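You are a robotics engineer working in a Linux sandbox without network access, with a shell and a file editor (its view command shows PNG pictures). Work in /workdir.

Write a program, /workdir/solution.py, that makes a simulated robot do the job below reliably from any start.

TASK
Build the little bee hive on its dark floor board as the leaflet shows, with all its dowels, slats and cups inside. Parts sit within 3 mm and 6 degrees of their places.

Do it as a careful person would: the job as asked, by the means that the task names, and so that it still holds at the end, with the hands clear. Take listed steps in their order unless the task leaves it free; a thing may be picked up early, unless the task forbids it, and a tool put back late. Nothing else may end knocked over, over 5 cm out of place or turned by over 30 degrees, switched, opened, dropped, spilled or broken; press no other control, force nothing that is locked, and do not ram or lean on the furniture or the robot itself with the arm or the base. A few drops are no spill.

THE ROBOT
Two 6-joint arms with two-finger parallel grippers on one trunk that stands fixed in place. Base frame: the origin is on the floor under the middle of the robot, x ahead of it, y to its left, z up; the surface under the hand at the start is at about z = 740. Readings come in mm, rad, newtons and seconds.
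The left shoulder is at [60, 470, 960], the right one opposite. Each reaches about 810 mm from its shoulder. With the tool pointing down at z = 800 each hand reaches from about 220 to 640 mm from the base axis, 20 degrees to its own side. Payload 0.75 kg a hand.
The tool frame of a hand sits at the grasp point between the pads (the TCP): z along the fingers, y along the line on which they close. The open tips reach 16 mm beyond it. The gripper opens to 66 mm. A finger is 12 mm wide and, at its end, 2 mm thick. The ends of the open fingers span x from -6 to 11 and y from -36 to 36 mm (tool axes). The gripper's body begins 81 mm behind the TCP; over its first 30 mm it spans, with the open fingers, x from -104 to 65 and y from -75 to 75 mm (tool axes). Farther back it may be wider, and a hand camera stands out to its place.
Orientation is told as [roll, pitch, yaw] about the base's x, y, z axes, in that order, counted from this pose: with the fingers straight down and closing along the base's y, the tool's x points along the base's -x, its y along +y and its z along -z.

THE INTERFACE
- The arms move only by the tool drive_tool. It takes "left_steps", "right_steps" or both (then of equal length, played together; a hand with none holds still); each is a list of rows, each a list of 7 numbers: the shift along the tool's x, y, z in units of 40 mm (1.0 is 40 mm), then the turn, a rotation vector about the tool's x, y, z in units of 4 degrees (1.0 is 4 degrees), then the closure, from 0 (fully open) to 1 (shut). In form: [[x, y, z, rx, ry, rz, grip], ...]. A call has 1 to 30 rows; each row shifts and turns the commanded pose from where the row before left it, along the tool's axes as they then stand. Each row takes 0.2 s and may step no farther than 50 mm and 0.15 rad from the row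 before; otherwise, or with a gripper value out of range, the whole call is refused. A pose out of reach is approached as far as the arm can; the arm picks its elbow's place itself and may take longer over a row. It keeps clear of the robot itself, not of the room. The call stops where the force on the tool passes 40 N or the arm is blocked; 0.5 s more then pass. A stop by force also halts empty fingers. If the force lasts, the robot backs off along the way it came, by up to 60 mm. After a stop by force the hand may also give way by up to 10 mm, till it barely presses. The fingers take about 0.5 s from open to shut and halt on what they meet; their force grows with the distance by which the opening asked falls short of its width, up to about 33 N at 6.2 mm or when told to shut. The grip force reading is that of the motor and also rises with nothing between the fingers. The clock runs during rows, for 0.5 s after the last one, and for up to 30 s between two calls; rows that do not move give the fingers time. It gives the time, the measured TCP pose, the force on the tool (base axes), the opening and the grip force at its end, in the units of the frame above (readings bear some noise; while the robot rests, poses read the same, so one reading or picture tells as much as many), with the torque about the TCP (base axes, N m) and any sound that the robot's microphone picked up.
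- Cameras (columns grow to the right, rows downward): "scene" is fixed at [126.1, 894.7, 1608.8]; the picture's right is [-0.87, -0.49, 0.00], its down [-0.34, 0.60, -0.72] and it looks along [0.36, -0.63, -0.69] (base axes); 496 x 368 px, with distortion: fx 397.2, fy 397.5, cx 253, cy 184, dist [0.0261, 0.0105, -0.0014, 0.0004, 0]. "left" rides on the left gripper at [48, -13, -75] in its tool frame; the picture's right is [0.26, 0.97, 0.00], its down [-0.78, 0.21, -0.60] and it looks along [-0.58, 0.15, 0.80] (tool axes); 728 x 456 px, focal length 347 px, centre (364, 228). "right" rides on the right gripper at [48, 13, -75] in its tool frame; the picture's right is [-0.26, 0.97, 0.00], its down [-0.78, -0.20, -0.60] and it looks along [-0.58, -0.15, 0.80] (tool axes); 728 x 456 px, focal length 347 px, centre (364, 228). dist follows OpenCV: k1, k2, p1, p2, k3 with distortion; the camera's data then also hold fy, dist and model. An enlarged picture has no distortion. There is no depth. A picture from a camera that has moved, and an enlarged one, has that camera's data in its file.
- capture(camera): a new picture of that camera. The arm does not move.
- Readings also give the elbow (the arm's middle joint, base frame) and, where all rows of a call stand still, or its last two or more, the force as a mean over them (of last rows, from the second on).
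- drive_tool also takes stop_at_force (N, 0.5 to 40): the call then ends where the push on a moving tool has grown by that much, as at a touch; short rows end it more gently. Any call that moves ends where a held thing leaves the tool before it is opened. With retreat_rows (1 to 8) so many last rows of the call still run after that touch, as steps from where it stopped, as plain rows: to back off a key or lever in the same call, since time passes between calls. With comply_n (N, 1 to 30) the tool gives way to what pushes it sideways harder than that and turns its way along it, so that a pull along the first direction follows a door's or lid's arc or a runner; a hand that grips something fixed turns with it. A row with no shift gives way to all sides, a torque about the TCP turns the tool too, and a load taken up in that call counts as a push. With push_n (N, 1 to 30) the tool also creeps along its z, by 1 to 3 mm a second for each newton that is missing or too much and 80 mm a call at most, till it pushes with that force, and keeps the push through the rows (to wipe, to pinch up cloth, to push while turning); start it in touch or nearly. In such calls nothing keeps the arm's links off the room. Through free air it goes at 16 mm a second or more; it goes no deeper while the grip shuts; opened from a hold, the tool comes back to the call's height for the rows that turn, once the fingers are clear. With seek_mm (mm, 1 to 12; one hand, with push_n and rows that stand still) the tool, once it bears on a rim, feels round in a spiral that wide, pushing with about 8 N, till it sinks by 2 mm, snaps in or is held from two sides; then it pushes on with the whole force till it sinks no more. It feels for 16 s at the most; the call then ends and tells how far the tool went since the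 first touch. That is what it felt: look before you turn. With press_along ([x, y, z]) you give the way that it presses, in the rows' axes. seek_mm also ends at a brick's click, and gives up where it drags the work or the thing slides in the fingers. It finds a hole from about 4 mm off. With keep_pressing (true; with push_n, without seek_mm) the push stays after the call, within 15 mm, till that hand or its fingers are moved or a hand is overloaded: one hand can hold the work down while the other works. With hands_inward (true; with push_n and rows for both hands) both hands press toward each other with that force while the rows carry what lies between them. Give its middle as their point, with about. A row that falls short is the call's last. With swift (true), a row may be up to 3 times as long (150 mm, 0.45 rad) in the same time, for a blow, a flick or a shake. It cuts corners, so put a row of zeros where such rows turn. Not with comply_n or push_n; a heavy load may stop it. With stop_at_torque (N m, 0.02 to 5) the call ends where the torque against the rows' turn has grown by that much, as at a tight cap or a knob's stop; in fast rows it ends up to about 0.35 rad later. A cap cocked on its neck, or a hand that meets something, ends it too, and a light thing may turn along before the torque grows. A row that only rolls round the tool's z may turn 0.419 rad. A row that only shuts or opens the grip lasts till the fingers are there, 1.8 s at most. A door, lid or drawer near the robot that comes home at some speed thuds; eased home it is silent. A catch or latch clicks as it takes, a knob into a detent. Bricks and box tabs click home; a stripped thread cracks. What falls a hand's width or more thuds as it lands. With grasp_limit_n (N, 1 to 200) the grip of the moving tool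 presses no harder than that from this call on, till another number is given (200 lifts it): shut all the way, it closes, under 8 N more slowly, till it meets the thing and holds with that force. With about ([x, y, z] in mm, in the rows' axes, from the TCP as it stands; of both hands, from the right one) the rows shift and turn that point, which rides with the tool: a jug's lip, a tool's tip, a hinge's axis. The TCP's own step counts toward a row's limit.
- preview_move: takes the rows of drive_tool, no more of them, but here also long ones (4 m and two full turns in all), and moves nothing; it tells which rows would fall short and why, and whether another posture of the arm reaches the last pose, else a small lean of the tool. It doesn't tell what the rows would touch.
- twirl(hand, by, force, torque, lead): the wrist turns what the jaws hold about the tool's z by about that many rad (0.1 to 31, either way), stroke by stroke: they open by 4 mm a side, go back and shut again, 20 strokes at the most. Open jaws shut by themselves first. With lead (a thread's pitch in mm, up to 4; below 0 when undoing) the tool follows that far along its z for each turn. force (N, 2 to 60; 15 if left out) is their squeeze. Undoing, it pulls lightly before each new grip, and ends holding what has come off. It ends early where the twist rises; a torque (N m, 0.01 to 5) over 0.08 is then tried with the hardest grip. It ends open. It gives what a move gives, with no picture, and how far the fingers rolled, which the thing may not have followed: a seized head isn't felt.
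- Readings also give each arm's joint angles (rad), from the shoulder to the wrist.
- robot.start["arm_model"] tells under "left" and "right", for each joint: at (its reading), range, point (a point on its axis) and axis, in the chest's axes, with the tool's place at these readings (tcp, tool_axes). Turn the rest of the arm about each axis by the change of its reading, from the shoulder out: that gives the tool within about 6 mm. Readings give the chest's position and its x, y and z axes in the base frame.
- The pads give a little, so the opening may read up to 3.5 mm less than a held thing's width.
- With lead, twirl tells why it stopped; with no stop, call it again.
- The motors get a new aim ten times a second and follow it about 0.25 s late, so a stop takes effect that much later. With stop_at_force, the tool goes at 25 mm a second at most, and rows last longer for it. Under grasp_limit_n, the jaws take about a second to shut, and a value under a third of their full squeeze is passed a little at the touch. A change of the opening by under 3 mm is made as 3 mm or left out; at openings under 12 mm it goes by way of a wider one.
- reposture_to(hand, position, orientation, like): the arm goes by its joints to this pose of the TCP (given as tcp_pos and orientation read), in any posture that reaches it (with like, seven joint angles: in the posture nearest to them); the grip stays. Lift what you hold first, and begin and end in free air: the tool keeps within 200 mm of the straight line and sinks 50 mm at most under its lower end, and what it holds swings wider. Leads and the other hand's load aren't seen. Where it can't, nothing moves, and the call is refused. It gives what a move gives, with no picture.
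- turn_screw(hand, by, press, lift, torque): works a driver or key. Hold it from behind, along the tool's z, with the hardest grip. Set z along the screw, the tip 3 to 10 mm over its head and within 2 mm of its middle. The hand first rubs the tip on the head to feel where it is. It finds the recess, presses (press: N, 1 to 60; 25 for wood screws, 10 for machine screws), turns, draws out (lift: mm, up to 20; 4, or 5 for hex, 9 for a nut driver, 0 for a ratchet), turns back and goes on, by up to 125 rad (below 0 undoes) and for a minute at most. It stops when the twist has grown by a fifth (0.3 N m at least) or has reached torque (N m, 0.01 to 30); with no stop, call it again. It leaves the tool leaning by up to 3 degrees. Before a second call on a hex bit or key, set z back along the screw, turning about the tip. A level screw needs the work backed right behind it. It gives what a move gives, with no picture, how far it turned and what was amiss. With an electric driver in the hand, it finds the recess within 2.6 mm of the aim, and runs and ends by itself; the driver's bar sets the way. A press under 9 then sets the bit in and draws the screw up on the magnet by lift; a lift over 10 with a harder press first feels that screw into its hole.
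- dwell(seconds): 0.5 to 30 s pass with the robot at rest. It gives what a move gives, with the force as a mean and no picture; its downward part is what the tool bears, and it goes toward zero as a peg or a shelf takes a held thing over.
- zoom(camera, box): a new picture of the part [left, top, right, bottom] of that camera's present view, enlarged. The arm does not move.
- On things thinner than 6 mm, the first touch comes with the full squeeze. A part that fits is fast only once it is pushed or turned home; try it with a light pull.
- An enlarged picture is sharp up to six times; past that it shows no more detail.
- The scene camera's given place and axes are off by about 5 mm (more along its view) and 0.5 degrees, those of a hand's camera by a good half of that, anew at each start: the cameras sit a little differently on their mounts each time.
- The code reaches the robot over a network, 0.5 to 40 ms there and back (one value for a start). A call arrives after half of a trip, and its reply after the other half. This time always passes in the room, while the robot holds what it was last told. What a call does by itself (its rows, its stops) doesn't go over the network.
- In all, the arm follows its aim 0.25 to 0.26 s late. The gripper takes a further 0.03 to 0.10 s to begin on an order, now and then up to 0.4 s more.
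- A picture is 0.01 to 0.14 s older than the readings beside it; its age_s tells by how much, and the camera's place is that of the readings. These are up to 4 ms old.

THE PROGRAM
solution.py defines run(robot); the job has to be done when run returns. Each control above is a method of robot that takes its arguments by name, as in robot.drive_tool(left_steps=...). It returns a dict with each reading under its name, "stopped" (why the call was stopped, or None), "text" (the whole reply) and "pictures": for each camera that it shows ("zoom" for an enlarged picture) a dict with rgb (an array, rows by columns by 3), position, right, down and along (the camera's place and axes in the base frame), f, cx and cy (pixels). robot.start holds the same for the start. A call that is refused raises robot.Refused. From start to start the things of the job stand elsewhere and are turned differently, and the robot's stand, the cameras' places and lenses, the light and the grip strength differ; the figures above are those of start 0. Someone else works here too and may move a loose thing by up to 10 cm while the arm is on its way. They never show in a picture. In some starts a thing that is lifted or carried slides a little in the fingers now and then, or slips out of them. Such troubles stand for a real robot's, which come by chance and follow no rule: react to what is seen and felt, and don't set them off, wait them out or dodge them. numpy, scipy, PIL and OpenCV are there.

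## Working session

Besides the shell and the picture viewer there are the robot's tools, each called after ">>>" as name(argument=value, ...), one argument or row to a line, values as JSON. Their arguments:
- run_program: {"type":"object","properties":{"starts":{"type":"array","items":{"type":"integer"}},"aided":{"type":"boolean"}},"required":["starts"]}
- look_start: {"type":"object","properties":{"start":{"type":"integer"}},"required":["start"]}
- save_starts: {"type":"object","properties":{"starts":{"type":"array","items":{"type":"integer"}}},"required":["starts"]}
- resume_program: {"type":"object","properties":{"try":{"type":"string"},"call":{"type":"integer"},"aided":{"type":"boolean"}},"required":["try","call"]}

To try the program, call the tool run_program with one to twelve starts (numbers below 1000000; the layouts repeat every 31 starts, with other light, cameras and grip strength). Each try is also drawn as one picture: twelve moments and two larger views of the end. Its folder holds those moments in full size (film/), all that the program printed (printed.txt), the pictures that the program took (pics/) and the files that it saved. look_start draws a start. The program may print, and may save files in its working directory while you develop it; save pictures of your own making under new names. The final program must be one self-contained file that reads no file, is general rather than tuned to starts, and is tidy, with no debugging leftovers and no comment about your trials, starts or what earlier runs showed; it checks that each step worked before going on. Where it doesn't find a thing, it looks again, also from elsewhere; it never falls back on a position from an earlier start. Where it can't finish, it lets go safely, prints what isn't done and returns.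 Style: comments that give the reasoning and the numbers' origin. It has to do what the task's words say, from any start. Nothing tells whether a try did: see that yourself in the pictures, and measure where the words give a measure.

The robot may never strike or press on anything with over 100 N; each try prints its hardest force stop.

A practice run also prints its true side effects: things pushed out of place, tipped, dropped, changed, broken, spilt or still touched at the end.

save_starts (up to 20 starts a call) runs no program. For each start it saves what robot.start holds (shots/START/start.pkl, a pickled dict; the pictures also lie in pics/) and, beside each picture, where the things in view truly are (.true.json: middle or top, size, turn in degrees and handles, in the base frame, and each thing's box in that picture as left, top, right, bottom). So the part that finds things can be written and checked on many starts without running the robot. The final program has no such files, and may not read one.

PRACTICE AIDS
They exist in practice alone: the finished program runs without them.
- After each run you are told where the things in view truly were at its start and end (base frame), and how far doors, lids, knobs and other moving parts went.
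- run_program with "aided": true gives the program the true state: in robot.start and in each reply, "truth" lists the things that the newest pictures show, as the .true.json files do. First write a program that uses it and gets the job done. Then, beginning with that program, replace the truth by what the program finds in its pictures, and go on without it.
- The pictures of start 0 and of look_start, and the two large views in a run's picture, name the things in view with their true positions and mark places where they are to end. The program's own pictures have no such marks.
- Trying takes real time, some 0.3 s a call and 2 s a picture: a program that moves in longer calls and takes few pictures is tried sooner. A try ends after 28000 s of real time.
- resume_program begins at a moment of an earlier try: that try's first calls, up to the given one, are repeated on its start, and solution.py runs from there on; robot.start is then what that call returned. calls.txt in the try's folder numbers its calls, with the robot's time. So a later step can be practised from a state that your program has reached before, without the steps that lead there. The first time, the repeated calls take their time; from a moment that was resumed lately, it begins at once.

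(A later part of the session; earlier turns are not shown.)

```bash
cd /workdir; cat src/f_arm.py
```

```text
# ---------------------------------------------------------------------------------------------
# The arms.  Link lengths and joint ranges are those of robot.start["arm_model"].
# ---------------------------------------------------------------------------------------------

UPPER_ARM, FOREARM, HAND = np.array([59.55, 0, 300]), 300.0, 199.7
DOWN = np.diag([-1.0, 1.0, -1.0])       # the tool's axes with the fingers straight down
# Only one posture is used: elbow up and short of stretched (0.2), wrist bent down.
LOWEST = np.array([-2.2, -1.2, 0.36, -2.6, 0.25, -2.9])
HIGHEST = np.array([2.2, 1.215, 2.6, 2.6, 2.1, 2.9])
STOPS = np.array([[-3.05, -1.81, 0.2, -3.05, -1.83, -3.05], [3.05, 1.218, 3.1, 3.05, 2.19, 3.05]])


def shoulder(hand):
    return shift(60, -470 * SIDE[hand], 960)


def chain(hand, q):
    """The tool's pose on the shoulder, and each joint's axis and a point on it."""
    s, q = SIDE[hand], np.transpose(q)
    upper = rot(2, s * q[0]) @ rot(1, q[1])
    fore = upper @ rot(1, q[2])
    bent = fore @ rot(2, s * q[3]) @ rot(1, q[4])
    elbow = upper @ UPPER_ARM
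    wrist = elbow + FOREARM * fore[..., 2]
    axes = [s * UP + 0 * elbow, upper[..., 1], fore[..., 1], s * fore[..., 2], bent[..., 1], s * bent[..., 2]]
    points = [0 * elbow, 0 * elbow, elbow, wrist, wrist, wrist]
    return pose(bent @ rot(2, s * q[5]), wrist + HAND * bent[..., 2]), np.array(axes), np.array(points)


def joint_jacobian(hand, q):
    """The tool's shift and turn, in base axes, for a turn of each joint."""
    T, axes, points = chain(hand, q)
    return np.c_[np.cross(axes, T[:3, 3] - points), axes].T


def solve(hand, T):
    """The joint angles for tool poses on the shoulder; out of reach, the elbow is stretched."""
    s, upper, kink = SIDE[hand], norm(UPPER_ARM), np.arctan2(UPPER_ARM[0], UPPER_ARM[2])
    w = T[..., :3, 3] - HAND * T[..., :3, 2]
    waist = np.arctan2(w[..., 1], w[..., 0])
    bend = np.arccos(np.clip(((w * w).sum(-1) - upper ** 2 - FOREARM ** 2) / (2 * upper * FOREARM), -1, 0.997))
    lift = np.arctan2(norm(w[..., :2], axis=-1), w[..., 2]) - kink - np.arctan2(
        FOREARM * np.sin(bend), upper + FOREARM * np.cos(bend))
    M = np.swapaxes(rot(2, waist) @ rot(1, lift + bend + kink), -1, -2) @ T[..., :3, :3]
    return np.stack([s * waist, lift, bend + kink, s * np.arctan2(M[..., 1, 2], M[..., 0, 2]),
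                     np.arccos(np.clip(M[..., 2, 2], -1, 1)), s * np.arctan2(M[..., 2, 1], -M[..., 2, 0])], -1)


def slack(q):
    """How far, in rad, the joints are from the nearest end of the range in use.  That range leaves out
    the corner with the arm both nearly stretched and nearly level, where it falls short of its aims."""
    return np.minimum(np.minimum(q - LOWEST, HIGHEST - q).min(-1), 0.9 + 0.5 * q[..., 2] - q[..., 1])


def pointing(heading, tilt):
    """The tool's axes with the fingers tilted from straight down toward the heading."""
    return rot(2, heading) @ rot(1, -np.asarray(tilt)) @ DOWN


class Links(Frame):
    """The arm from the shoulder to the tool.  Its local is the joints' offsets from their readings."""

    def __init__(self, belief, base, hand):
        # Seen against the parts, the wrist's readings are off by some degrees, the others by under one.
        super().__init__(belief, base, np.zeros(6), rad([0.8, 0.5, 0.6, 3, 3.5, 3.5]))
        self.hand, self.q = hand, None

    def stepped(self, step):
        return self.local if step is None else self.local + step[self.index]

    def on_parent(self, step):
        return chain(self.hand, self.q + self.stepped(step))[0]

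    def own_jacobian(self):
        _, axes, points = chain(self.hand, self.q + self.local)
        return adjoint(self.parent.T) @ np.c_[np.cross(points, axes), axes].T


# The gripper in its tool frame, measured in pictures of it; a finger's y counts from its face.
TIP_X, TIP_Z = 2.9, 16.0                # the middle of a fingertip's edge, which is 9.5 mm long
FINGER = [np.array([(-1.9, 0.2, 16), (7.6, 0.2, 16), (7.6, 2.9, 16), (-1.9, 2.9, 16), (18.5, 4, -36),
                    (18.5, 24, -36), (-20.5, 5, -36), (-20.5, 24, -36)]),
          np.array([(x, y, z) for x, z in ((18, -36), (26, -42), (29.5, -50), (27, -58), (20, -75),
                                           (-20, -36), (-28, -54), (-24, -75)) for y in (4.5, 26)])]
BODY = [np.array(list(itertools.product(*sides)), float) for sides in (
    ((-32, 32), (-76, 76), (-108, -70)),        # the rail
    ((25, 68), (-28, 28), (-92, -66)),          # the camera
    ((-106, -25), (-28, 28), (-145, -95)),      # the housing opposite it
    ((-34, 34), (-34, 34), (-240, -100)))]      # the wrist
FULL_GAP = 66.0


def fingers(gap):
    return [(piece + [0, gap / 2, 0]) * [1, k, 1] for k in (-1, 1) for piece in FINGER]


def finger_edges(gap):
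    s = Shape()
    for k in (-1, 1):
        y = gap / 2 + 0.2
        s.line((-1.9, k * y, 16), (7.6, k * y, 16))
        s.line((-1.9, k * y, 16), (-19.7, k * (y + 4.9), -34))
        s.line((7.6, k * (y + 2.9), 16), (13.9, k * (y + 15.2), -14))
    return s


class Lag:
    """By how much an arm's joints fall behind their aims, learnt as it moves (a Kalman filter).

    The unknowns, six of each: how far the commanded pose is from the one kept count of (a twist
    about the shoulder), the joints' softness (rad for each N m), their friction (rad), and a rest
    that holds only near one posture.  The first values were fitted to readings of this kind of arm.
    """

    REST = rad([0.08, 0.1, 0.1, 0.05, 0.05, 0.05])
    SCATTER = spread(0.8, 0.11)         # every row that moves is aimed amiss by about this much
    DRIFT = spread(0.08, 0.008)         # and this much of it stays

    def __init__(self, hand):
        self.hand = hand
        self.x = rad([*[0] * 6, 0.16, 0.16, 0.15, 1, 0.8, 1, 0.27, 0.25, 0.33, 0.12, 0.07, 0.24, *[0] * 6])
        self.P = np.diag(rad([*[0] * 6, 0, 0.015, 0.025, 0.12, 0.15, 0, 0.07, 0.05, 0.08, 0.04, 0.04, 0.06,
                              *np.degrees(self.REST)]) ** 2)

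    def forget_rest(self, keep):
        self.x[18:] *= keep
        self.P[18:] *= keep
        self.P[:, 18:] *= keep
        self.P[18:, 18:] += np.diag(self.REST ** 2 * (1 - keep ** 2))

    def stray(self, aim, sigma):
        """Allows that the commanded pose has strayed from aim by about sigma."""
        L = adjoint(pose(p=aim[:3, 3])) * sigma
        self.P[:6, :6] += L @ L.T

    def terms(self, q, way, load, at):
        """The lag for each unknown.  way is 1, -1 or 0 (at rest) for each joint; the load is a force
        in base axes that acts at a place in the tool frame."""
        T, axes, points = chain(self.hand, q)
        forces = [(1, 0.8 * GRAVITY, 0.68 * points[2]), (2, 0.73 * GRAVITY, 0.38 * points[2] + 0.62 * points[3]),
                  (5, 0.77 * GRAVITY, apply(T, (-8, 0, -135))), (5, load, apply(T, at))]
        torque = sum((np.cross(point - points, force) * axes).sum(1) * (np.arange(6) <= last) / 1000
                     for last, force, point in forces)
        friction = 1 + np.abs(torque) * [0, 0.26, 0.09, 0.5, 0.7, 0]        # it grows with the load
        offset = np.linalg.solve(joint_jacobian(self.hand, q), adjoint(pose(p=-T[:3, 3])))
        return np.c_[offset, np.diag(torque), np.diag(-way * friction), np.eye(6)]

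    def learn(self, aim, q, terms, miss, doubt):
        """Takes in by how much the joints missed q, and gives the commanded pose as it then seems.
        A miss far out of the usual, as when the hand has met something, counts only if it repeats."""
        J = joint_jacobian(self.hand, q)
        scatter = np.linalg.solve(J, np.diag(self.SCATTER))
        S = terms @ self.P @ terms.T + scatter @ scatter.T + np.diag(doubt ** 2)
        surprise = max(1, miss @ np.linalg.solve(S, miss) / 20)
        gain = self.P @ terms.T @ inv(S) / surprise ** 2
        self.x, self.P = self.x + gain @ miss, self.P - gain @ terms @ self.P
        if surprise > 2:
            self.stray(aim, 0.3 * np.abs(J @ miss))
        aim, self.x[:6] = twist(self.x[:6]) @ aim, 0
        return aim


class Arm:
    """Moves one arm, in terms of where its tool truly is.

    The motors are aimed past the wanted angles by what the joints will lag: the sag under the
    arm's weight, and the friction against the way each joint turns.
    """

    WANDER = spread(0.45, 0.13)         # what the offsets of base and joints leave unexplained

    def __init__(self, robot, belief, hand):
        self.robot, self.belief, self.hand, s = robot, belief, hand, SIDE[hand]
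        self.base = Frame(belief, None, shoulder(hand), spread([12, 4, 1.5], [0.3, 0.3, 0]))
        self.links = Links(belief, self.base, hand)
        self.tool = Frame(belief, self.links, np.eye(4), self.WANDER)
        mount = pose(rot(2, rad(90 + 14.85 * s)) @ rot(0, rad(-36.65)), (48.3, 12.6 * s, -74.9))
        self.camera = Frame(belief, self.tool, mount, spread([2, 2, 5], 0.3))
        self.tips = Part(belief, "fingers", self.tool, np.eye(4), spread(0, 0))
        self.held, self.how, self.grip, self.lag, self.open_view = None, None, 0.0, Lag(hand), None
        self.note(robot.start)
        self.restart(spread(1.5, 0.15))

    def restart(self, sigma):
        """Starts counting the commanded pose anew: the arm hangs under it by its sag."""
        self.wanted, self.way = self.q, np.zeros(6, int)
        self.aim = chain(self.hand, self.q - self.terms(self.q) @ self.lag.x)[0]
        self.lag.stray(self.aim, sigma)

    @property
    def aligned(self):
        """Whether pictures have told how far the wrist's readings are off."""
        return self.belief.P[self.links.index, self.links.index].diagonal().max() < rad(1) ** 2

    def note(self, reply):
        """Takes in the readings.  The joint angles come in coarse steps, so the pose refines them."""
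        h = self.hand
        q = np.delete(reply[h + "_joint angles"], 2)
        read = pose(Rotation.from_euler("xyz", reply[h + "_orientation"]).as_matrix() @ DOWN, reply[h + "_tcp_pos"])
        noise = spread(0.1, 0.05)
        J = joint_jacobian(h, q) / noise[:, None]
        miss = between(shoulder(h) @ chain(h, q)[0], read) / noise
        self.q = q + np.linalg.solve(J.T @ J + np.eye(6) / 0.001 ** 2, J.T @ miss)
        self.gap, self.force = reply[h + "_finger_gap"], np.array(reply[h + "_wrist_force"])
        self.suppose(self.q)

    def suppose(self, q):
        """Sets the frames to these readings.  What wanders is forgotten over about half a rad."""
        if self.links.q is not None:
            self.belief.fade(self.tool, np.exp(-2 * norm(q - self.links.q)), self.WANDER)
        self.links.q = q

    def joints_for(self, T):
        """The readings at which the tool truly is at T."""
        return solve(self.hand, inv(self.base.T) @ T @ inv(self.tool.local)) - self.links.local

    def tool_at(self, q):
        return self.base.T @ chain(self.hand, q + self.links.local)[0] @ self.tool.local

    def terms(self, q, push=0):
        if self.held:
            return self.lag.terms(q, self.way, self.how.kg * GRAVITY - push, apply(self.held.local, (0, 0, 20)))
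        return self.lag.terms(q, self.way, np.zeros(3) - push, (TIP_X, 0, TIP_Z))

    def drive(self, aims, stride):
        """Sends the motors through these joint angles, one to a row (0.2 s) of stride mm at most."""
        rows = []
        for q in np.clip(aims, *STOPS):
            step = between(self.aim, chain(self.hand, q)[0])
            pieces = int(max(norm(step[:3]) / stride, norm(step[3:]) / 0.145)) + 1      # a row may turn 0.15 rad
            for _ in range(pieces):
                before, self.aim = self.aim, moved(self.aim, step / pieces)
                rows.append([*map(float, untwist(inv(before) @ self.aim) / spread(40, 4)), self.grip])
        self.lag.stray(self.aim, Lag.DRIFT * np.sqrt(len(rows)))
        for k in range(0, len(rows), 30):
            self.send(rows[k:k + 30])

    def send(self, rows):
        try:
            reply = self.robot.drive_tool(**{self.hand + "_steps": rows})
        except self.robot.Refused as refusal:
            self.restart(spread(1.5, 0.15))
            raise Trouble("a move of the %s arm was refused: %s" % (self.hand, refusal))
        self.note(reply)
        if reply["stopped"] or "out of reach" in reply["text"]:       # either one changes the commanded pose
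            self.restart(spread(6, 0.7))
            raise Trouble("the %s arm was stopped: %s" % (self.hand, reply["stopped"] or "out of reach"))

    def follow(self, path, push=0, onward=False, stride=48):
        """Moves through these readings, one to a row, while the hand presses with the force push.
        With onward it carries on from where the last move was to end, not from where it did, and so
        leaves joints alone that needn't turn."""
        self.lag.forget_rest(np.exp(-2 * norm(path[-1] - self.wanted)))
        last, aims = self.wanted if onward else self.q, []
        for q in path:
            turning = np.abs(q - last) > rad(0.1)
            self.way = np.where(turning, np.sign(q - last), self.way).astype(int)
            last = np.where(turning, q, last)
            aims.append(q - self.terms(q, push) @ self.lag.x)
        self.wanted = path[-1]
        self.drive(aims, stride)
        move_note(self, path, aims, push, onward)

    def fly(self, path, onward=False, stride=48):
        """Moves through free air, and learns from where it ends.  A joint that hardly turned may have
        stuck anywhere within its friction, and one that ended fast hasn't settled."""
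        steps = np.diff([self.q, *path], axis=0)
        self.follow(path, 0, onward, stride)
        idle = steps[-3:].sum(0) * self.way < rad(0.7)
        doubt = rad(0.06) + idle * rad([0.2, 0.5, 0.4, 0.15, 0.1, 0.25]) + 0.04 * np.abs(steps[-1])
        self.aim = self.lag.learn(self.aim, self.wanted, self.terms(self.wanted), self.q - self.wanted, doubt)

    def rows_between(self, a, b, pace):
        """Readings on a straight line from a to b, about pace mm of the hand's way apart, eased."""
        step = joint_jacobian(self.hand, (a + b) / 2) @ (b - a)
        count = int(max(norm(step[:3]), 300 * norm(step[3:]), 200 * np.abs(b - a).max()) / pace) + 1
        s = np.linspace(0, 1, count + 1 + (count > 2))[1:]
        return a + (0.5 * s + 0.25 - 0.25 * np.cos(np.pi * s))[:, None] * (b - a)

    def line(self, start, end, pace):
        """Readings that take the tool on a straight line between two poses, about pace mm apart."""
        step = between(start, end)
        count = int(max(norm(step[:3]), 150 * norm(step[3:])) / pace) + 1
        path = self.joints_for(np.array([moved(start, step * k / count) for k in range(1, count + 1)]))
        if slack(path).min() < -0.17 or np.abs(path[0] - self.q).max() > 1:
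            note("reach", self.q, path)
            raise Trouble("the %s arm can't reach there" % self.hand)
        return path

    def go(self, T, pace=15):
        """Goes straight to T.  The aims get no big jump, which would set a stretched arm swinging."""
        self.fly(self.line(self.tool.T, T, pace), stride=1.3 * pace)

    def approach(self, T):
        """Comes to T from a little above, to about a mm.  Small steps
        stick, so every joint turns by a degree or more, the way it will turn on going farther down;
        the others' ways are picked so that the hand comes in as steeply as it can."""
        q = self.joints_for(T)
        down = q - self.joints_for(shift(z=12) @ T)
        ways = np.array(list(itertools.product((-1, 1), repeat=6)))
        ways = ways[((ways * down > 0) | (np.abs(down) < rad(0.3))).all(1)]
        steps = ways * np.maximum(np.abs(down), rad([0.8, 0.8, 0.8, 1.3, 1.3, 1.3]))
        motion = steps @ joint_jacobian(self.hand, q)[:3].T
        step = steps[np.argmin(norm(motion[:, :2], axis=1) + 0.5 * motion[:, 2] - 0.3 * ways @ self.way)]
        self.fly(q - np.array([1, 1, 0.6, 0.25, 0])[:, None] * step)

    def polar(self, inward, radius, z, tilt):
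        """A tool pose by its angle from straight ahead (degrees, toward the other arm) and its tilt."""
        heading = rad(inward) * SIDE[self.hand]
        return pose(pointing(heading, rad(tilt)), apply(shoulder(self.hand) @ turn(2, heading), (radius, 0, z - 960)))

    def ask_gap(self, gap):
        self.grip = float(np.clip(1 - gap / FULL_GAP, 0, 1))

    def set_grip(self, gap):
        self.ask_gap(gap)
        self.send([[0] * 6 + [self.grip]])

    def picture(self, masked=True):
        """A view from the hand's camera.  It is up to 0.14 s old, so the arm first comes to rest."""
        time.sleep(0.3)
        view = View(self.robot.capture(camera=self.hand)["pictures"][self.hand], self)
        for piece in fingers(self.gap) if masked else ():
            view.paint_robot(apply(inv(self.camera.local), piece), view.f / 110)
        if masked and self.gap > FULL_GAP - 2:
            self.open_view = view       # tells what the open fingers hide
        return view

    def find_mount(self):
        """The camera sits some mm off its told place; its own view of the fingers tells how."""
        for gap in (FULL_GAP, 30, 12, FULL_GAP):
            self.set_grip(gap)
            self.tips.shape = finger_edges(self.gap)
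            fit = Fit(self.picture(masked=False), [self.tips])
            if fit.quality()[0] > 0.6:
                fit.accept()
```

```bash
cd /workdir; cat src/g_bench.py
```

```text
# ---------------------------------------------------------------------------------------------
# The bench: both arms, and the things found on the table
# ---------------------------------------------------------------------------------------------

# What there is to find, big things first: they set the arms right and hide less than they show.
THINGS = dict(nest=1, brood=1, lid=1, honey=1, floor=1, tray=1, leaflet=1, slat=3, rest=1, plate=1, cup=2,
              bung=1, dowel=6)
# Turns and shifts after which a part looks much the same, and that its marks have to tell apart.
QUARTERS, SLIDES = turn(2, rad([0, 90, 180, 270])), np.array([0, -10, 10, -20, 20])
LOOK_ALIKE = dict(nest=QUARTERS, brood=QUARTERS, honey=QUARTERS, floor=QUARTERS, lid=QUARTERS[:2],
                  tray=QUARTERS[::2], plate=QUARTERS[::2], slat=shift(x=SLIDES), rest=shift(y=SLIDES))
REST_H = 12.0


class Bench:
    def __init__(self, robot):
        self.robot, self.belief, self.parts, self.area = robot, Belief(), [], None
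        self.decoys = []        # places where something looked like a small part, but only from afar
        self.arms = {hand: Arm(robot, self.belief, hand) for hand in SIDE}
        self.rng = np.random.default_rng(1)

    def all(self, kind):
        return [part for part in self.parts if part.kind == kind]

    def relief(self, without=(), hands=()):
        return Relief(pieces_of(part for part in self.parts if part not in without)
                      + [apply(arm.tool.T, piece) for arm in hands for piece in BODY + fingers(arm.gap)])

    def outside(self, points):
        """How far points lie outside the area that is known to be table."""
        return (points[:, :2] @ self.area[:, :2].T + self.area[:, 2]).max(1)

    def lay(self, part, T):
        """Takes a part to rest at T, to within about 2 mm at its ends; less in height if it rests flat
        on the table."""
        flat = any((np.abs((T - shift(z=TABLE) @ stance)[2, 2:]) < [0.07, 2]).all() for stance in part.shape.stances)
        yaw, up = 160 / np.ptp(part.shape.points, axis=0).max(), 0.15 if flat else 0.8
        self.belief.put(part, None, T, spread(0, 0))
        self.belief.loosen(part, spread([2, 2, 1.5 * up], [yaw * up, yaw * up, yaw]), part.centre)

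    def expected(self, part, view, extra=0):
        """How many points of the part's edges the view should show; a mark counts so much extra."""
        back = inv(view.T)
        edges = Edges(view, part, {p: back @ p.T for p in [part, *self.parts]}, 6)
        return len(edges.uv) + extra * edges.marks.sum()

    def evidence(self, part, views):
        """Fits the part in the four views that show most of it.  Gives the share of its edges that was
        found, and the number of points found less those missed: of its marks, and of all."""
        counts = np.array([self.expected(part, view, 10 * (part.kind == "slat")) for view in views])
        found, expected, marks = 0.0, 0, 0.0
        for k in np.argsort(-counts)[:4]:
            if counts[k] >= max(10, 0.15 * counts.max()):
                fit = Fit(views[k], [part], self.parts, 6000)
                (share, n), (mark_share, mark_n) = fit.quality(), fit.quality(marks=True)
                found, expected, marks = found + share * n, expected + n, marks + (2 * mark_share - 1) * mark_n
                if share > (0.7 if part.shape.big else 0.55):
                    fit.accept()
        return found / max(expected, 15), marks, 2 * found - expected

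    def confirm(self, kind, poses, views, sigma, former, fallen, sure):
        """Takes up a part near the one of these poses that the edges bear out best, if they do.  In doubt
        it stands, and is turned as it was before.  To be sure of it takes many points, not just a good share."""
        before, best, small = self.belief.save(), None, fallen and SHAPES[kind].topples
        least = 0.6 if not small and (fallen or former is not None) else 0.5
        for T in poses:
            self.belief.restore(before)
            part = Part(self.belief, kind, None, T, spread(0, 0))
            self.belief.loosen(part, sigma, part.centre)
            share, merit, balance = self.evidence(part, views)
            if small:
                merit += balance - 8 * part.toppled
            elif former is not None:
                merit += 20 * part.T[:3, 0] @ former[:3, 0]
            note("confirm", kind, T[:3, 3].round(), part.T[:3, 3].round(), "lean %.0f yaw %.0f" % tuple(np.degrees([lean_of(part.T), yaw_of(part.T)])), round(share, 2), round(merit))
            if share > least and (balance > 35 or not sure) and (best is None or merit > best[0]):
                best = merit, part, self.belief.save()
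        self.belief.restore(best[2] if best else before)
        if best:
            self.parts.append(best[1])
            return best[1]

    def hunt(self, kind, views, wanted, level=None, former=None, fallen=False, sure=False):
        """Looks in these views for so many more parts of a kind; gives those that it found.  One that
        has fallen may have toppled, lie on other things, or lean on those up to 30 mm high.  It is sought
        first near its former pose, and to be sure, only there."""
        relief, shape, found = self.relief(), SHAPES[kind], []

        def way(T):
            return 0 if former is None else norm(((T - former) @ [*shape.middle, 1])[..., :2], axis=-1)

        def allowed(T):
            reach = np.minimum(*(norm(T[:, :2, 3] - shoulder(hand)[:2, 3], axis=1) for hand in SIDE))
            free = np.abs(relief.headroom(T, shape.cloud, 0) + 14) < 18 if fallen else (
                relief.height(T[:, :3, 3], 5) < T[:, 2, 3] + 2)
            if self.area is not None:
                free &= self.outside(T[:, :3, 3]) < 120
            middle = apply(T, [shape.middle])[:, 0]
            for decoy in [] if sure else self.decoys:
                free &= norm(middle - decoy, axis=1) > 25
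            return (reach < 900) & (T[:, 0, 3] > 150) & (sure * way(T) < 40) & free

        level = level or TABLE + REST_H * (kind == "slat" and not fallen)
        stances = shift(z=level) @ np.array(shape.stances if fallen else [np.eye(4)])
        palettes = [Palette(view, self.parts, self.rng) for view in views]
        aligned, least = views[0].arm.aligned, 0.25
        if kind == "rest":      # it has the table's colour, but lies under the three slats
            slats = np.array([slat.T for slat in self.all("slat")])
            guesses = [(1, upright(*slats[:, :2, 3].mean(0), TABLE, yaw_of(slats[0])))] if len(slats) == 3 else []
        elif aligned:
            guesses = candidates(shape, stances, palettes, allowed, 2 * wanted + 2 + 2 * fallen, self.rng)
            guesses.sort(key=lambda guess: way(guess[1]) / 250 - guess[0])
            least += 0.04 * len(views)
            # Colours aren't judged in front of a known part, so there the edges alone have to tell.
            if sure and all(score <= least for score, _ in guesses):
                guesses = [(1, former)] * int(abs(apply(former, shape.cloud)[:, 2].min() - level) < 4)
        else:                   # as yet the views don't agree with one another: each makes its own guess
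            guesses = [guess for p in palettes for guess in candidates(shape, stances, [p], allowed, 1, self.rng)]
            guesses = sorted(guesses, key=lambda guess: -guess[0])[:4]
        off = 2 + np.ptp(shape.cloud[:, :2], axis=0).mean() / 20 + 15 * (not aligned)
        for score, T in guesses:
            if len(found) < wanted and (kind == "rest" or score > least and allowed(T[None])[0]):
                note("score", round(score, 1))
                poses = T @ LOOK_ALIKE.get(kind, QUARTERS[:1])
                sigma = spread([off, off, 0.1], [0.1, 0.1, 2 if kind == "rest" else 6])
                uneven = fallen and relief.height(apply(T, shape.cloud), int(off)).max() > TABLE
                if len(stances) > 1:        # colours tell where a small part is, but not how it lies
                    spots = upright(*apply(T, shape.middle)[:2], 0, rad(np.arange(0, 360, 30)))
                    poses = [spot @ stance for stance in stances
                             for spot in (spots[:1] if shape.barrels and abs(stance[2, 2]) > 0.9 else spots)]
                    sigma = spread([5, 5, 3], 10) if uneven else spread([5, 5, 0.2], [0.3, 0.3, 10])
                elif uneven:
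                    poses, sigma = relief.settle(T, shape) @ inv(T) @ poses, spread([off, off, 3], [2.5, 2.5, 6])
                if part := self.confirm(kind, poses, views, sigma, former, fallen, sure):
                    found.append(part)
                    relief = self.relief()
        return found

    def align(self, views):
        """Sets the arms right by the big parts, clearest views first.  True fits find 80 to 95 % of
        the edges; one that takes the inside of a wall for its outside finds about half."""
        big = [part for part in self.parts if part.shape.big]
        counts = np.array([[self.expected(part, view) for part in big] + [0] for view in views])
        for k in np.argsort(-counts.max(1)):
            parts = [part for part, count in zip(big, counts[k]) if count > 70]
            while parts:
                fit = Fit(views[k], parts, self.parts, 6000)
                good = [part for part in parts if fit.quality(part)[0] > 0.72]
                if good == parts:
                    fit.accept()
                    break
                parts = good

    def missing(self):
        return {kind: count - len(self.all(kind)) for kind, count in THINGS.items() if count > len(self.all(kind))}

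    def take_stock(self, views):
        """Finds what is missing, and gives that.  First each arm is set right by a big part on its own side."""
        known = len(self.parts)
        for hand, arm in self.arms.items():
            own = [view for view in views if view.arm is arm]
            for kind in ("nest", "brood", "honey", "lid")[::-SIDE[hand]]:
                if own and not arm.aligned and not self.all(kind):
                    self.hunt(kind, own, 1)
                    self.align(own)
        for kind, count in self.missing().items():
            self.hunt(kind, views, count)
            if self.area is not None and kind in self.missing():        # the work has begun
                self.hunt(kind, views, self.missing()[kind], fallen=True)
            if kind == "floor":
                self.align(views)
        for arm in self.arms.values():
            arm.suppose(arm.q)
        for part in self.parts[known:]:
            self.belief.loosen(part, spread([0.7, 0.7, 0], [0, 0, 0.3]), part.centre)
        return self.parts[known:]

    def find_area(self, views):
        """The table is known to be there between the things on it and up to its front edge, which is
        the nearest line along which all views show a strong change of colour."""
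        corners = np.vstack(pieces_of(self.parts))[:, :2]
        front, ys = corners[:, 0].min(), np.percentile(corners[:, 1], (2, 98))
        lines = grid(front - 200, front + 10, -250, 450, TABLE, TABLE, 5).reshape(141, -1, 3)
        change, seen = 0, 1
        for view in views:
            uv, depth = view.project(apply(inv(view.T), lines))
            shown, colours = view.free(uv) & (depth > 50), view.colours(uv)
            step, level = contrast(colours[:, :-4], colours[:, 4:])
            shown = shown[:, :-4] & shown[:, 4:]
            change, seen = change + (np.minimum(step / level, 0.4) * shown).sum(0), seen + shown.sum(0)
        edge = min(lines[0, 1:-3, 0][change / seen > 0.7 * max(change / seen)].max(), front)
        note("edge", edge, front)
        self.area = ConvexHull(np.vstack([corners, [(edge, y) for y in ys]])).equations
```

```bash
cd /workdir; cat src/h_plan.py
```

```text
# ---------------------------------------------------------------------------------------------
# Planning: which hand takes a part how, where it sets it down on the way, and the arm's route
# ---------------------------------------------------------------------------------------------

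def filled(corners, pitch):
    """Points about pitch apart throughout the convex hull of the corners, the corners among them."""
    s = np.linspace(0, 1, 25)[:, None, None, None]
    points = np.vstack([corners, (s * corners + (1 - s) * corners[:, None]).reshape(-1, 3)])
    return np.vstack([corners, points[np.unique(np.round(points / pitch), axis=0, return_index=True)[1]]])


def shell(corners, pitch):
    """Points on the faces of a block."""
    points = grid(*np.c_[corners.min(0), corners.max(0)].ravel(), pitch)
    return points[((points == corners.min(0)) | (points == corners.max(0))).any(1)]


FINGER_CLOUD = np.vstack([filled(FINGER[0], 6), filled(FINGER[1], 16)])
BODY_CLOUD = np.vstack([shell(corners, 20) for corners in BODY])


def finger_cloud(gap):
    return np.vstack([(FINGER_CLOUD + [0, gap / 2, 0]) * [1, k, 1] for k in (-1, 1)])


def hand_cloud(arm):
    """Points all over the hand and under what it holds, in the tool frame."""
    held = [apply(arm.held.local, arm.held.shape.cloud)] if arm.held else []
    return np.vstack([finger_cloud(arm.gap), BODY_CLOUD, *held])


TILTS = rad([-20, -10, 0, 10, 20, 28, 35, 41, 46, 50, 54])


class Handling:
    """How a kind of part is taken.

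    The fingers close level, across a width, at one of the places (x, y and the heading of the
    tool's tilt), and their lowest corner stays at one of the heights lows; the pads bear on the part
    inset mm from their tips.  The part looks the same in so many turns about its upright axis.
    """

    def __init__(self, kind, width, places, lows, inset, turns, kg=0.0):
        self.width, self.opening, self.kg = width, width + 14, kg
        self.turns, self.fingers = turn(2, np.arange(turns) * 2 * np.pi / turns), finger_cloud(self.opening)
        x, y, heading, cost, tilt, low = np.array([(*place, tilt, low) for place in places for tilt in TILTS
                                                   for low in lows]).T
        R = pointing(heading, tilt)
        G = pose(R, np.c_[x, y, 0 * x] - R @ [TIP_X, 0, TIP_Z - inset])
        G[:, 2, 3] += low - apply(G, FINGER[0])[..., 2].min(1)
        alone = Relief([piece + [500, 0, TABLE] for piece in SHAPES[kind].pieces])
        fits = alone.headroom(shift(500, 0, TABLE) @ G, BODY_CLOUD, 4) > 4
        # Tilted a little, the camera gets the best look under the fingers; a deep grasp holds best.
        self.grasps, self.costs = G[fits], (cost + ((tilt - 0.25) / 0.6) ** 2 + (low - min(lows)) / 2)[fits]


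class Righting:
    """How a toppled part is taken: across its y (or x), at the height z on its axis, from any side round
    about and as deeply as the table allows.  The tool can tilt by 40 degrees one way and by 50 the
    other before it meets the table, so a leg can turn the part by a quarter."""

    turns, kg = np.eye(4)[None], 0.0

    def __init__(self, width, z, insets, alike, across=0):
        self.width, self.opening, self.fingers, self.alike = width, width + 14, finger_cloud(width + 14), alike
        heading, tilt, inset = np.array(list(itertools.product((0, np.pi), rad(range(0, 360, 10)), insets))).T
        self.grasps = pose(pointing(heading + rad(across), tilt), z * UP) @ shift(-TIP_X, 0, inset - TIP_Z)
        self.costs = (max(insets) - inset) / 2


def walls(at, quarters, costs=(0, 0, 0, 0), nearer=(0, 22)):
    """Places on walls this far from the middle, counted from the one at the back.  A place nearer
    to the hand than the wall's middle gains reach, but the weight then twists the pads."""
    return [(at * np.cos(a) - d * np.cos(heading), at * np.sin(a) - d * np.sin(heading), heading, costs[k] + d / 6)
            for k in quarters for a in [k * np.pi / 2] for heading in (a - np.pi / 2, a + np.pi / 2) for d in nearer]


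MIDDLE, AROUND = [(0, 0, 0, 0)], 24
HANDLING = {kind: Handling(kind, *how) for kind, how in dict(
    nest=(20, walls(70, range(4), (1, 0, 1, 0)), [NEST_H - 24], 14, 1, 0.3),    # notched walls hold less well
    brood=(20, walls(70, range(4)), [BROOD_H - 24], 14, 1, 0.25),
    honey=(20, walls(70, range(4)), [HONEY_H - 24], 14, 1, 0.3),
    lid=(17, walls(50, (0,)), [LID_TOP + 2.5], 8, 2, 0.26),
    plate=(5, walls(0, (0,), nearer=(0,)), [41], 4, 1),
    slat=(12, [(x, 0, 0, abs(x) / 40) for x in (0, -20, -35)], [2.5], 4, 2),
    dowel=(10, MIDDLE, [18], 5, AROUND),
    cup=(28, MIDDLE, [12, 15, 18], 6, AROUND),      # tilted fingers have little room in the honey box
    bung=(24, MIDDLE, [17], 5, AROUND)).items()}
SPINS = HANDLING["dowel"].turns
RIGHTING = dict(dowel=[Righting(10, 15, (4, 1.5), np.vstack([SPINS, SPINS @ shift(z=30) @ turn(0, np.pi)]))],
                cup=[Righting(28, 14, (7,), SPINS)], bung=[Righting(24, 21, (6, 2), SPINS)],
                plate=[Righting(40, 25, (5, 1.5, -1.5), SPINS[:1]), Righting(5, 40, (6,), SPINS[:1], across=90)])
RELAY_COST = 4.0
LEVER = 80.0            # a box's turn counts by how far it moves the dowels, which are about this far out


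def awkwardness(arm, hand, T, relief, lift, daring=False):
    """For tool poses, how near they come to the arm's limits and to things; inf if too near.
    With daring, a pose that leaves next to no room only costs as much as three relays."""
    near = (norm(T[:, :3, 3] - HAND * T[:, :3, 2] - arm.base.T[:3, 3], axis=1) < 610) & (T[:, 2, 2] < -0.3)
    room = np.full(len(T), -1.0)
    room[near] = np.minimum(*(slack(arm.joints_for(shift(z=z) @ T[near])) for z in (0, lift)))
    cost = np.where(room > 0.02, 3 * np.maximum(1 - room / 0.35, 0) ** 2, np.inf)
    cost += 30 * T[:, 2, 1] ** 2        # the fingers should close level
    tight = 3 * RELAY_COST if daring else np.inf
    limits = [(hand, 2, 0.5, tight), (BODY_CLOUD, 10, 5, tight), (hand, 7, 0.5, 1.5), (BODY_CLOUD, 20, 18, 1.5)]
    for cloud, margin, least, penalty in [(hand, 0, -1, np.inf), (BODY_CLOUD, 4, 1, np.inf)] * daring + limits:
        left = np.flatnonzero(np.isfinite(cost))
        cost[left[relief.headroom(T[left], cloud, margin) < least]] += penalty
    return cost


class Stances:
    """What each hold (a hand and a grasp) costs with the part at each of some poses, at the best
    of the turns that look the same."""

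    def __init__(self, arms, how, poses, relief, lift=30, holds=True, daring=False):
        self.poses = poses[:, None] @ how.turns
        costs = np.full((*self.poses.shape[:2], len(arms), len(how.grasps)), np.inf)
        for k, tried in enumerate(np.broadcast_to(holds, costs[0, 0].size).reshape(len(arms), -1)):
            T = self.poses[:, :, None] @ how.grasps[tried]
            cost = awkwardness(arms[k], how.fingers, T.reshape(-1, 4, 4), relief, lift, daring)
            costs[:, :, k, tried] = cost.reshape(T.shape[:3]) + how.costs[tried]
        costs = costs.reshape(*self.poses.shape[:2], -1)
        self.turn, self.cost = costs.argmin(1), costs.min(1)

    def pose(self, place, hold):
        return self.poses[place, self.turn[place, hold]]


class Leg:
    """One pick and place: the hand, the tool's pose on the part, and the part's pose at the end."""

    def __init__(self, arm, how, grasp, end, final, cost):
        self.arm, self.how, self.grasp, self.end, self.final, self.cost = arm, how, grasp, end, final, cost


def free_spots(bench, part, relief):
    """Poses at which the part would stand free on the table, and a cost for those with little room."""
    how, corners = HANDLING[part.kind], np.vstack(part.shape.pieces)
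    size = np.ptp(corners[:, :2], axis=0).min()
    spots = grid(200, 750, -650, 750, TABLE, TABLE, 12 if size > 100 else 24)
    spots = spots[bench.outside(spots) < -35]
    spots = spots[relief.height(spots, int(size / 2) + 8) == TABLE]
    yaws = yaw_of(bench.all("floor")[0].T) + np.arange(AROUND // len(how.turns)) * 2 * np.pi / AROUND
    T = (pose(p=spots)[:, None] @ turn(2, yaws)).reshape(-1, 4, 4)
    foot = grid(*np.c_[corners.min(0), corners.max(0)][:2].ravel(), 0, 0, 12)
    T = T[relief.headroom(T, foot, 10) >= 0]
    # Where few turns fit, a pose is rare and comes first; among the rest, chance thins them out.
    _, spot, fits = np.unique(T[:, :2, 3], axis=0, return_inverse=True, return_counts=True)
    T = T[np.argsort(fits[spot.ravel()] * bench.rng.random(len(T)))]
    return T, np.where(relief.headroom(T, foot, 22) >= 0, 0, 1.5)


def plan_leg(bench, part, goal, lift, relays=2, chance=0):
    """The first leg of the cheapest way to bring the part to the goal.  Chance adds up to so
    much to the cost of each hold, so that one that has failed isn't tried over and over."""
    arms, how, relief = list(bench.arms.values()), HANDLING[part.kind], bench.relief([part])
    start = Stances(arms, how, part.T[None], relief, daring=True)
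    start.cost += chance * bench.rng.random(start.cost.shape)
    end = Stances(arms, how, goal[None], relief, lift, daring=True)
    to_go, via = end.cost[0], np.full(end.cost.shape[1], -1)
    for count in range(1, relays + 1):
        if (start.cost[0] + to_go).min() <= count * RELAY_COST + 3 * count - 2 + start.cost.min() + end.cost.min():
            break
        holds = np.isfinite(start.cost[0]) | np.isfinite(end.cost[0]) | (count > 1)
        spots, tight = (x[:300000 // len(how.turns) // holds.sum()] for x in free_spots(bench, part, relief))
        if len(spots):
            spots, to_go, via = Stances(arms, how, spots, relief, holds=holds), end.cost[0], 0 * via - 1
            for _ in range(count):
                onward = spots.cost + (RELAY_COST + tight + (spots.cost + to_go).min(1))[:, None]
                via = np.where(onward.min(0) < to_go, onward.argmin(0), via)
                to_go = np.minimum(onward.min(0), to_go)
    hold = np.argmin(start.cost[0] + to_go)
    cost = start.cost[0, hold] + to_go[hold]
    if not np.isfinite(cost):
        raise Trouble("no hand can bring the %s to its place" % part.kind)
    # The grasp is told on the part as it is known, so the end is turned back by as much.
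    spin = inv(part.T) @ start.pose(0, hold)
    there = end.pose(0, hold) if via[hold] < 0 else spots.pose(via[hold], hold)
    arm, grasp = divmod(hold, len(how.grasps))
    return Leg(arms[arm], how, spin @ how.grasps[grasp], there @ inv(spin), via[hold] < 0, cost)


def plan_righting(bench, part, how, chance):
    """The first leg of the cheapest way to stand a toppled part up, if there is a way, and the one of the
    part's look-alike poses that it starts from.  On the way it may be laid down twice, in any stance."""
    arms, relief, rng = list(bench.arms.values()), bench.relief([part]), bench.rng
    start, spots = Stances(arms, how, part.T @ how.alike, relief, daring=True), free_spots(bench, part, relief)[0]
    if np.isfinite(start.cost).any() and len(spots):
        spots = rng.choice(spots, 1500) @ turn(2, rng.uniform(0, 7, 1500)) @ rng.choice(part.shape.stances, 1500)
        extra = np.where(relief.headroom(spots, part.shape.cloud, 15) > -1, 0, np.inf)
        extra += norm(spots[:, :3, 3] - part.T[:3, 3], axis=1) / 200
        costs = Stances(arms, how, spots, relief).cost + extra[:, None]
        to_go = np.where(lean_of(spots) < 0.1, 0, np.inf)[:, None]
        for _ in range(2):
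            to_go = np.minimum(to_go, RELAY_COST + (costs + (costs + to_go).min(0)).min(1, keepdims=True))
        total = start.cost.min(0) + chance * rng.random(costs.shape[1]) + costs + to_go
        spot, hold = np.unravel_index(total.argmin(), total.shape)
        if np.isfinite(total.min()):
            arm, grasp = divmod(hold, len(how.grasps))
            leg = Leg(arms[arm], how, how.grasps[grasp], spots[spot], False, total.min())
            return leg, start.pose(start.cost[:, hold].argmin(), hold)


def misfits(boxes, floor):
    """How each box stands against the floor board: x, y, and its turn in mm at LEVER from its middle."""
    T = inv(floor.T) @ np.array([box.T for box in boxes])
    return np.c_[T[:, :2, 3], LEVER * yaw_of(T)]


def lacking(boxes, floor, ways):
    """How far the first box should go along each way.  Those on it ride along and may go too far,
    which matters most toward the back: no hand reaches round to push from there."""
    lack = -misfits(boxes, floor) @ ways.T / (ways * ways).sum(-1)
    return lack[0] - (lack[0] - lack.min(0)) * np.where(ways[..., 0] > 0.5, 0.5, 0.15)


def plan_nudge(bench, boxes, floor):
    """The best push of the shut fingertips on a side of the first box, if one is worth while.  Gives
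    the arm and, in the box's frame, the tool's pose at the touch and the way that the box will go."""
    side, along, swing, tilt = np.array(list(itertools.product(
        rad([0, 90, 180, 270]), range(-60, 61, 20), rad(range(-60, 61, 12)), rad(range(20, 75, 10))))).T
    # Pushed off its middle, a box turns too: its friction acts about 90 mm out.
    box, ways = boxes[0], np.c_[np.cos(side), np.sin(side), -along * LEVER / 90 ** 2]
    gain = lacking(boxes, floor, ways) * norm(ways, axis=1)
    R, corners = pointing(swing, tilt), np.vstack(fingers(0))
    ahead = R[:, 0] @ corners.T
    leads = ahead.max(1) > ahead[:, corners[:, 2] < TIP_Z].max(1) + 6       # only the very tips may touch
    tip = (R @ corners[ahead.argmax(1), :, None])[..., 0]
    face = turn(2, side) @ shift(-80, along, box.shape.blocks[0, :, 2].mean())
    good = np.flatnonzero(leads & (gain > 1.1))
    near = box.T @ (face @ shift(x=-5) @ pose(R, -tip))[good]
    options = [(cost + abs(swing[k]) - 3 * gain[k], k, arm) for arm in bench.arms.values()
               for k, cost in zip(good, awkwardness(arm, finger_cloud(0), near, bench.relief(), 30)) if cost < np.inf]
    if options:
        _, k, arm = min(options, key=lambda option: option[0])
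        note("NUDGE", box.kind, arm.hand, np.degrees([side[k], swing[k], tilt[k]]), along[k], "gain %.1f" % gain[k])
        return arm, face[k] @ pose(R[k], -tip[k]), ways[k]


def route(arm, goal, relief):
    """Joint angles to pass on the way to the goal's: straight, or by way of poses farther up and in."""
    cloud = hand_cloud(arm)

    def retreats(q):
        T = arm.tool_at(q)
        out = (T[:3, 3] - arm.base.T[:3, 3]) * [1, 1, 0]
        moves = [up * UP - back * out / norm(out) for up in (30, 70, 120, 180, 250) for back in (0, 50, 120, 200)
                 if norm(out) - back > 230]
        found = arm.joints_for(pose(p=np.reshape(moves, (-1, 3))) @ T)
        return [q, *found[(slack(found) > 0) & (np.abs(found - q).max(1) < 1.3)]]

    def length(a, b):
        return norm((b - a) * [450, 450, 300, 150, 150, 100])

    def risk(a, b):
        """Grows with the way that is spent within 25 mm of something, or so low that a box that has
        been moved could be met, or with the part leaning; it is inf if the way touches something."""
        T = arm.tool_at(np.linspace(a, b, int(length(a, b) / 12) + 2))
        if relief.headroom(T[1:-1], cloud, 5).min(initial=9) < 1:
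            return np.inf
        lean = lean_of(T @ arm.held.local) - lean_of(T[[0, -1]] @ arm.held.local).max() if arm.held else 0
        low = TABLE + NEST_H + 10 - apply(T, cloud)[..., 2].min(1)
        return length(a, b) * np.mean(np.clip(25 - relief.headroom(T, cloud, 25), 0, 40) / 2 + np.clip(low, 0, 10) / 4
                                      + 8 * np.maximum(lean - 0.15, 0))

    firsts = [(length(arm.q, q) + risk(arm.q, q), q) for q in retreats(arm.q)]
    lasts = [(length(q, goal) + risk(q, goal), q) for q in retreats(goal)]
    best, way = np.inf, None
    for least, a, b in sorted(((c + d + length(a, b), a, b) for c, a in firsts for d, b in lasts), key=lambda w: w[0]):
        if least < best and (cost := least + risk(a, b)) < best:
            best, way = cost, [a, b, goal]
    if way is None:
        raise Trouble("there is no free way for the %s arm" % arm.hand)
    return way


def vantages(bench, arm, parts, at, distance, hands=()):
    """Tool poses from which the open hand's camera looks at a point, with their costs: how many mm
    of doubt a picture would leave of the parts' places, and a little for the arm's way.  With no
    parts given, the steepest views are best: in those, things hide one another least."""
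    out = at - arm.base.T[:3, 3]
    heading, tilt, side, row = np.array(list(itertools.product(
        np.arctan2(out[1], out[0]) + rad([-45, 0, 45]), rad(range(-25, 55, 15)), rad([-30, 0, 30]), (-0.45, -0.15)))).T
    R = rot(2, heading) @ rot(1, -tilt) @ rot(0, side) @ DOWN
    ahead = np.c_[0 * row, row, 1 + 0 * row] * (distance / np.hypot(1, row))[:, None]       # in the upper half
    T = pose(R, at - (R @ apply(arm.camera.local, ahead)[..., None])[..., 0])
    q, cloud = arm.joints_for(T), np.vstack([finger_cloud(FULL_GAP), BODY_CLOUD])
    good = (slack(q) > 0.08) & (bench.relief(hands=hands).headroom(T, cloud, 20) > 20)
    near = {p: p.T for p in bench.parts if p in parts or norm(p.T[:3, 3] - at) < 250}

    def doubt(part, T):
        back, size = inv(T @ arm.camera.local), np.ptp(part.shape.points, axis=0).max() / 2
        e = Edges(arm.open_view, part, {p: back @ near[p] for p in near}, 8)
        J = e.slope(back @ near[part]) / e.noise[:, None]
        return np.sqrt(inv(J.T @ J / 4 + np.diag(spread(3, 3) ** -2)).diagonal() @ [1, 1, 4, size ** 2, size ** 2, 0])

    def slant(T):
        return norm((T @ arm.camera.local)[:2, 3] - at[:2]) / distance

    return [((sum(doubt(part, T) for part in parts) or 4 * slant(T)) + 0.1 * norm(q - arm.q), T)
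            for T, q in zip(T[good], q[good])]
```

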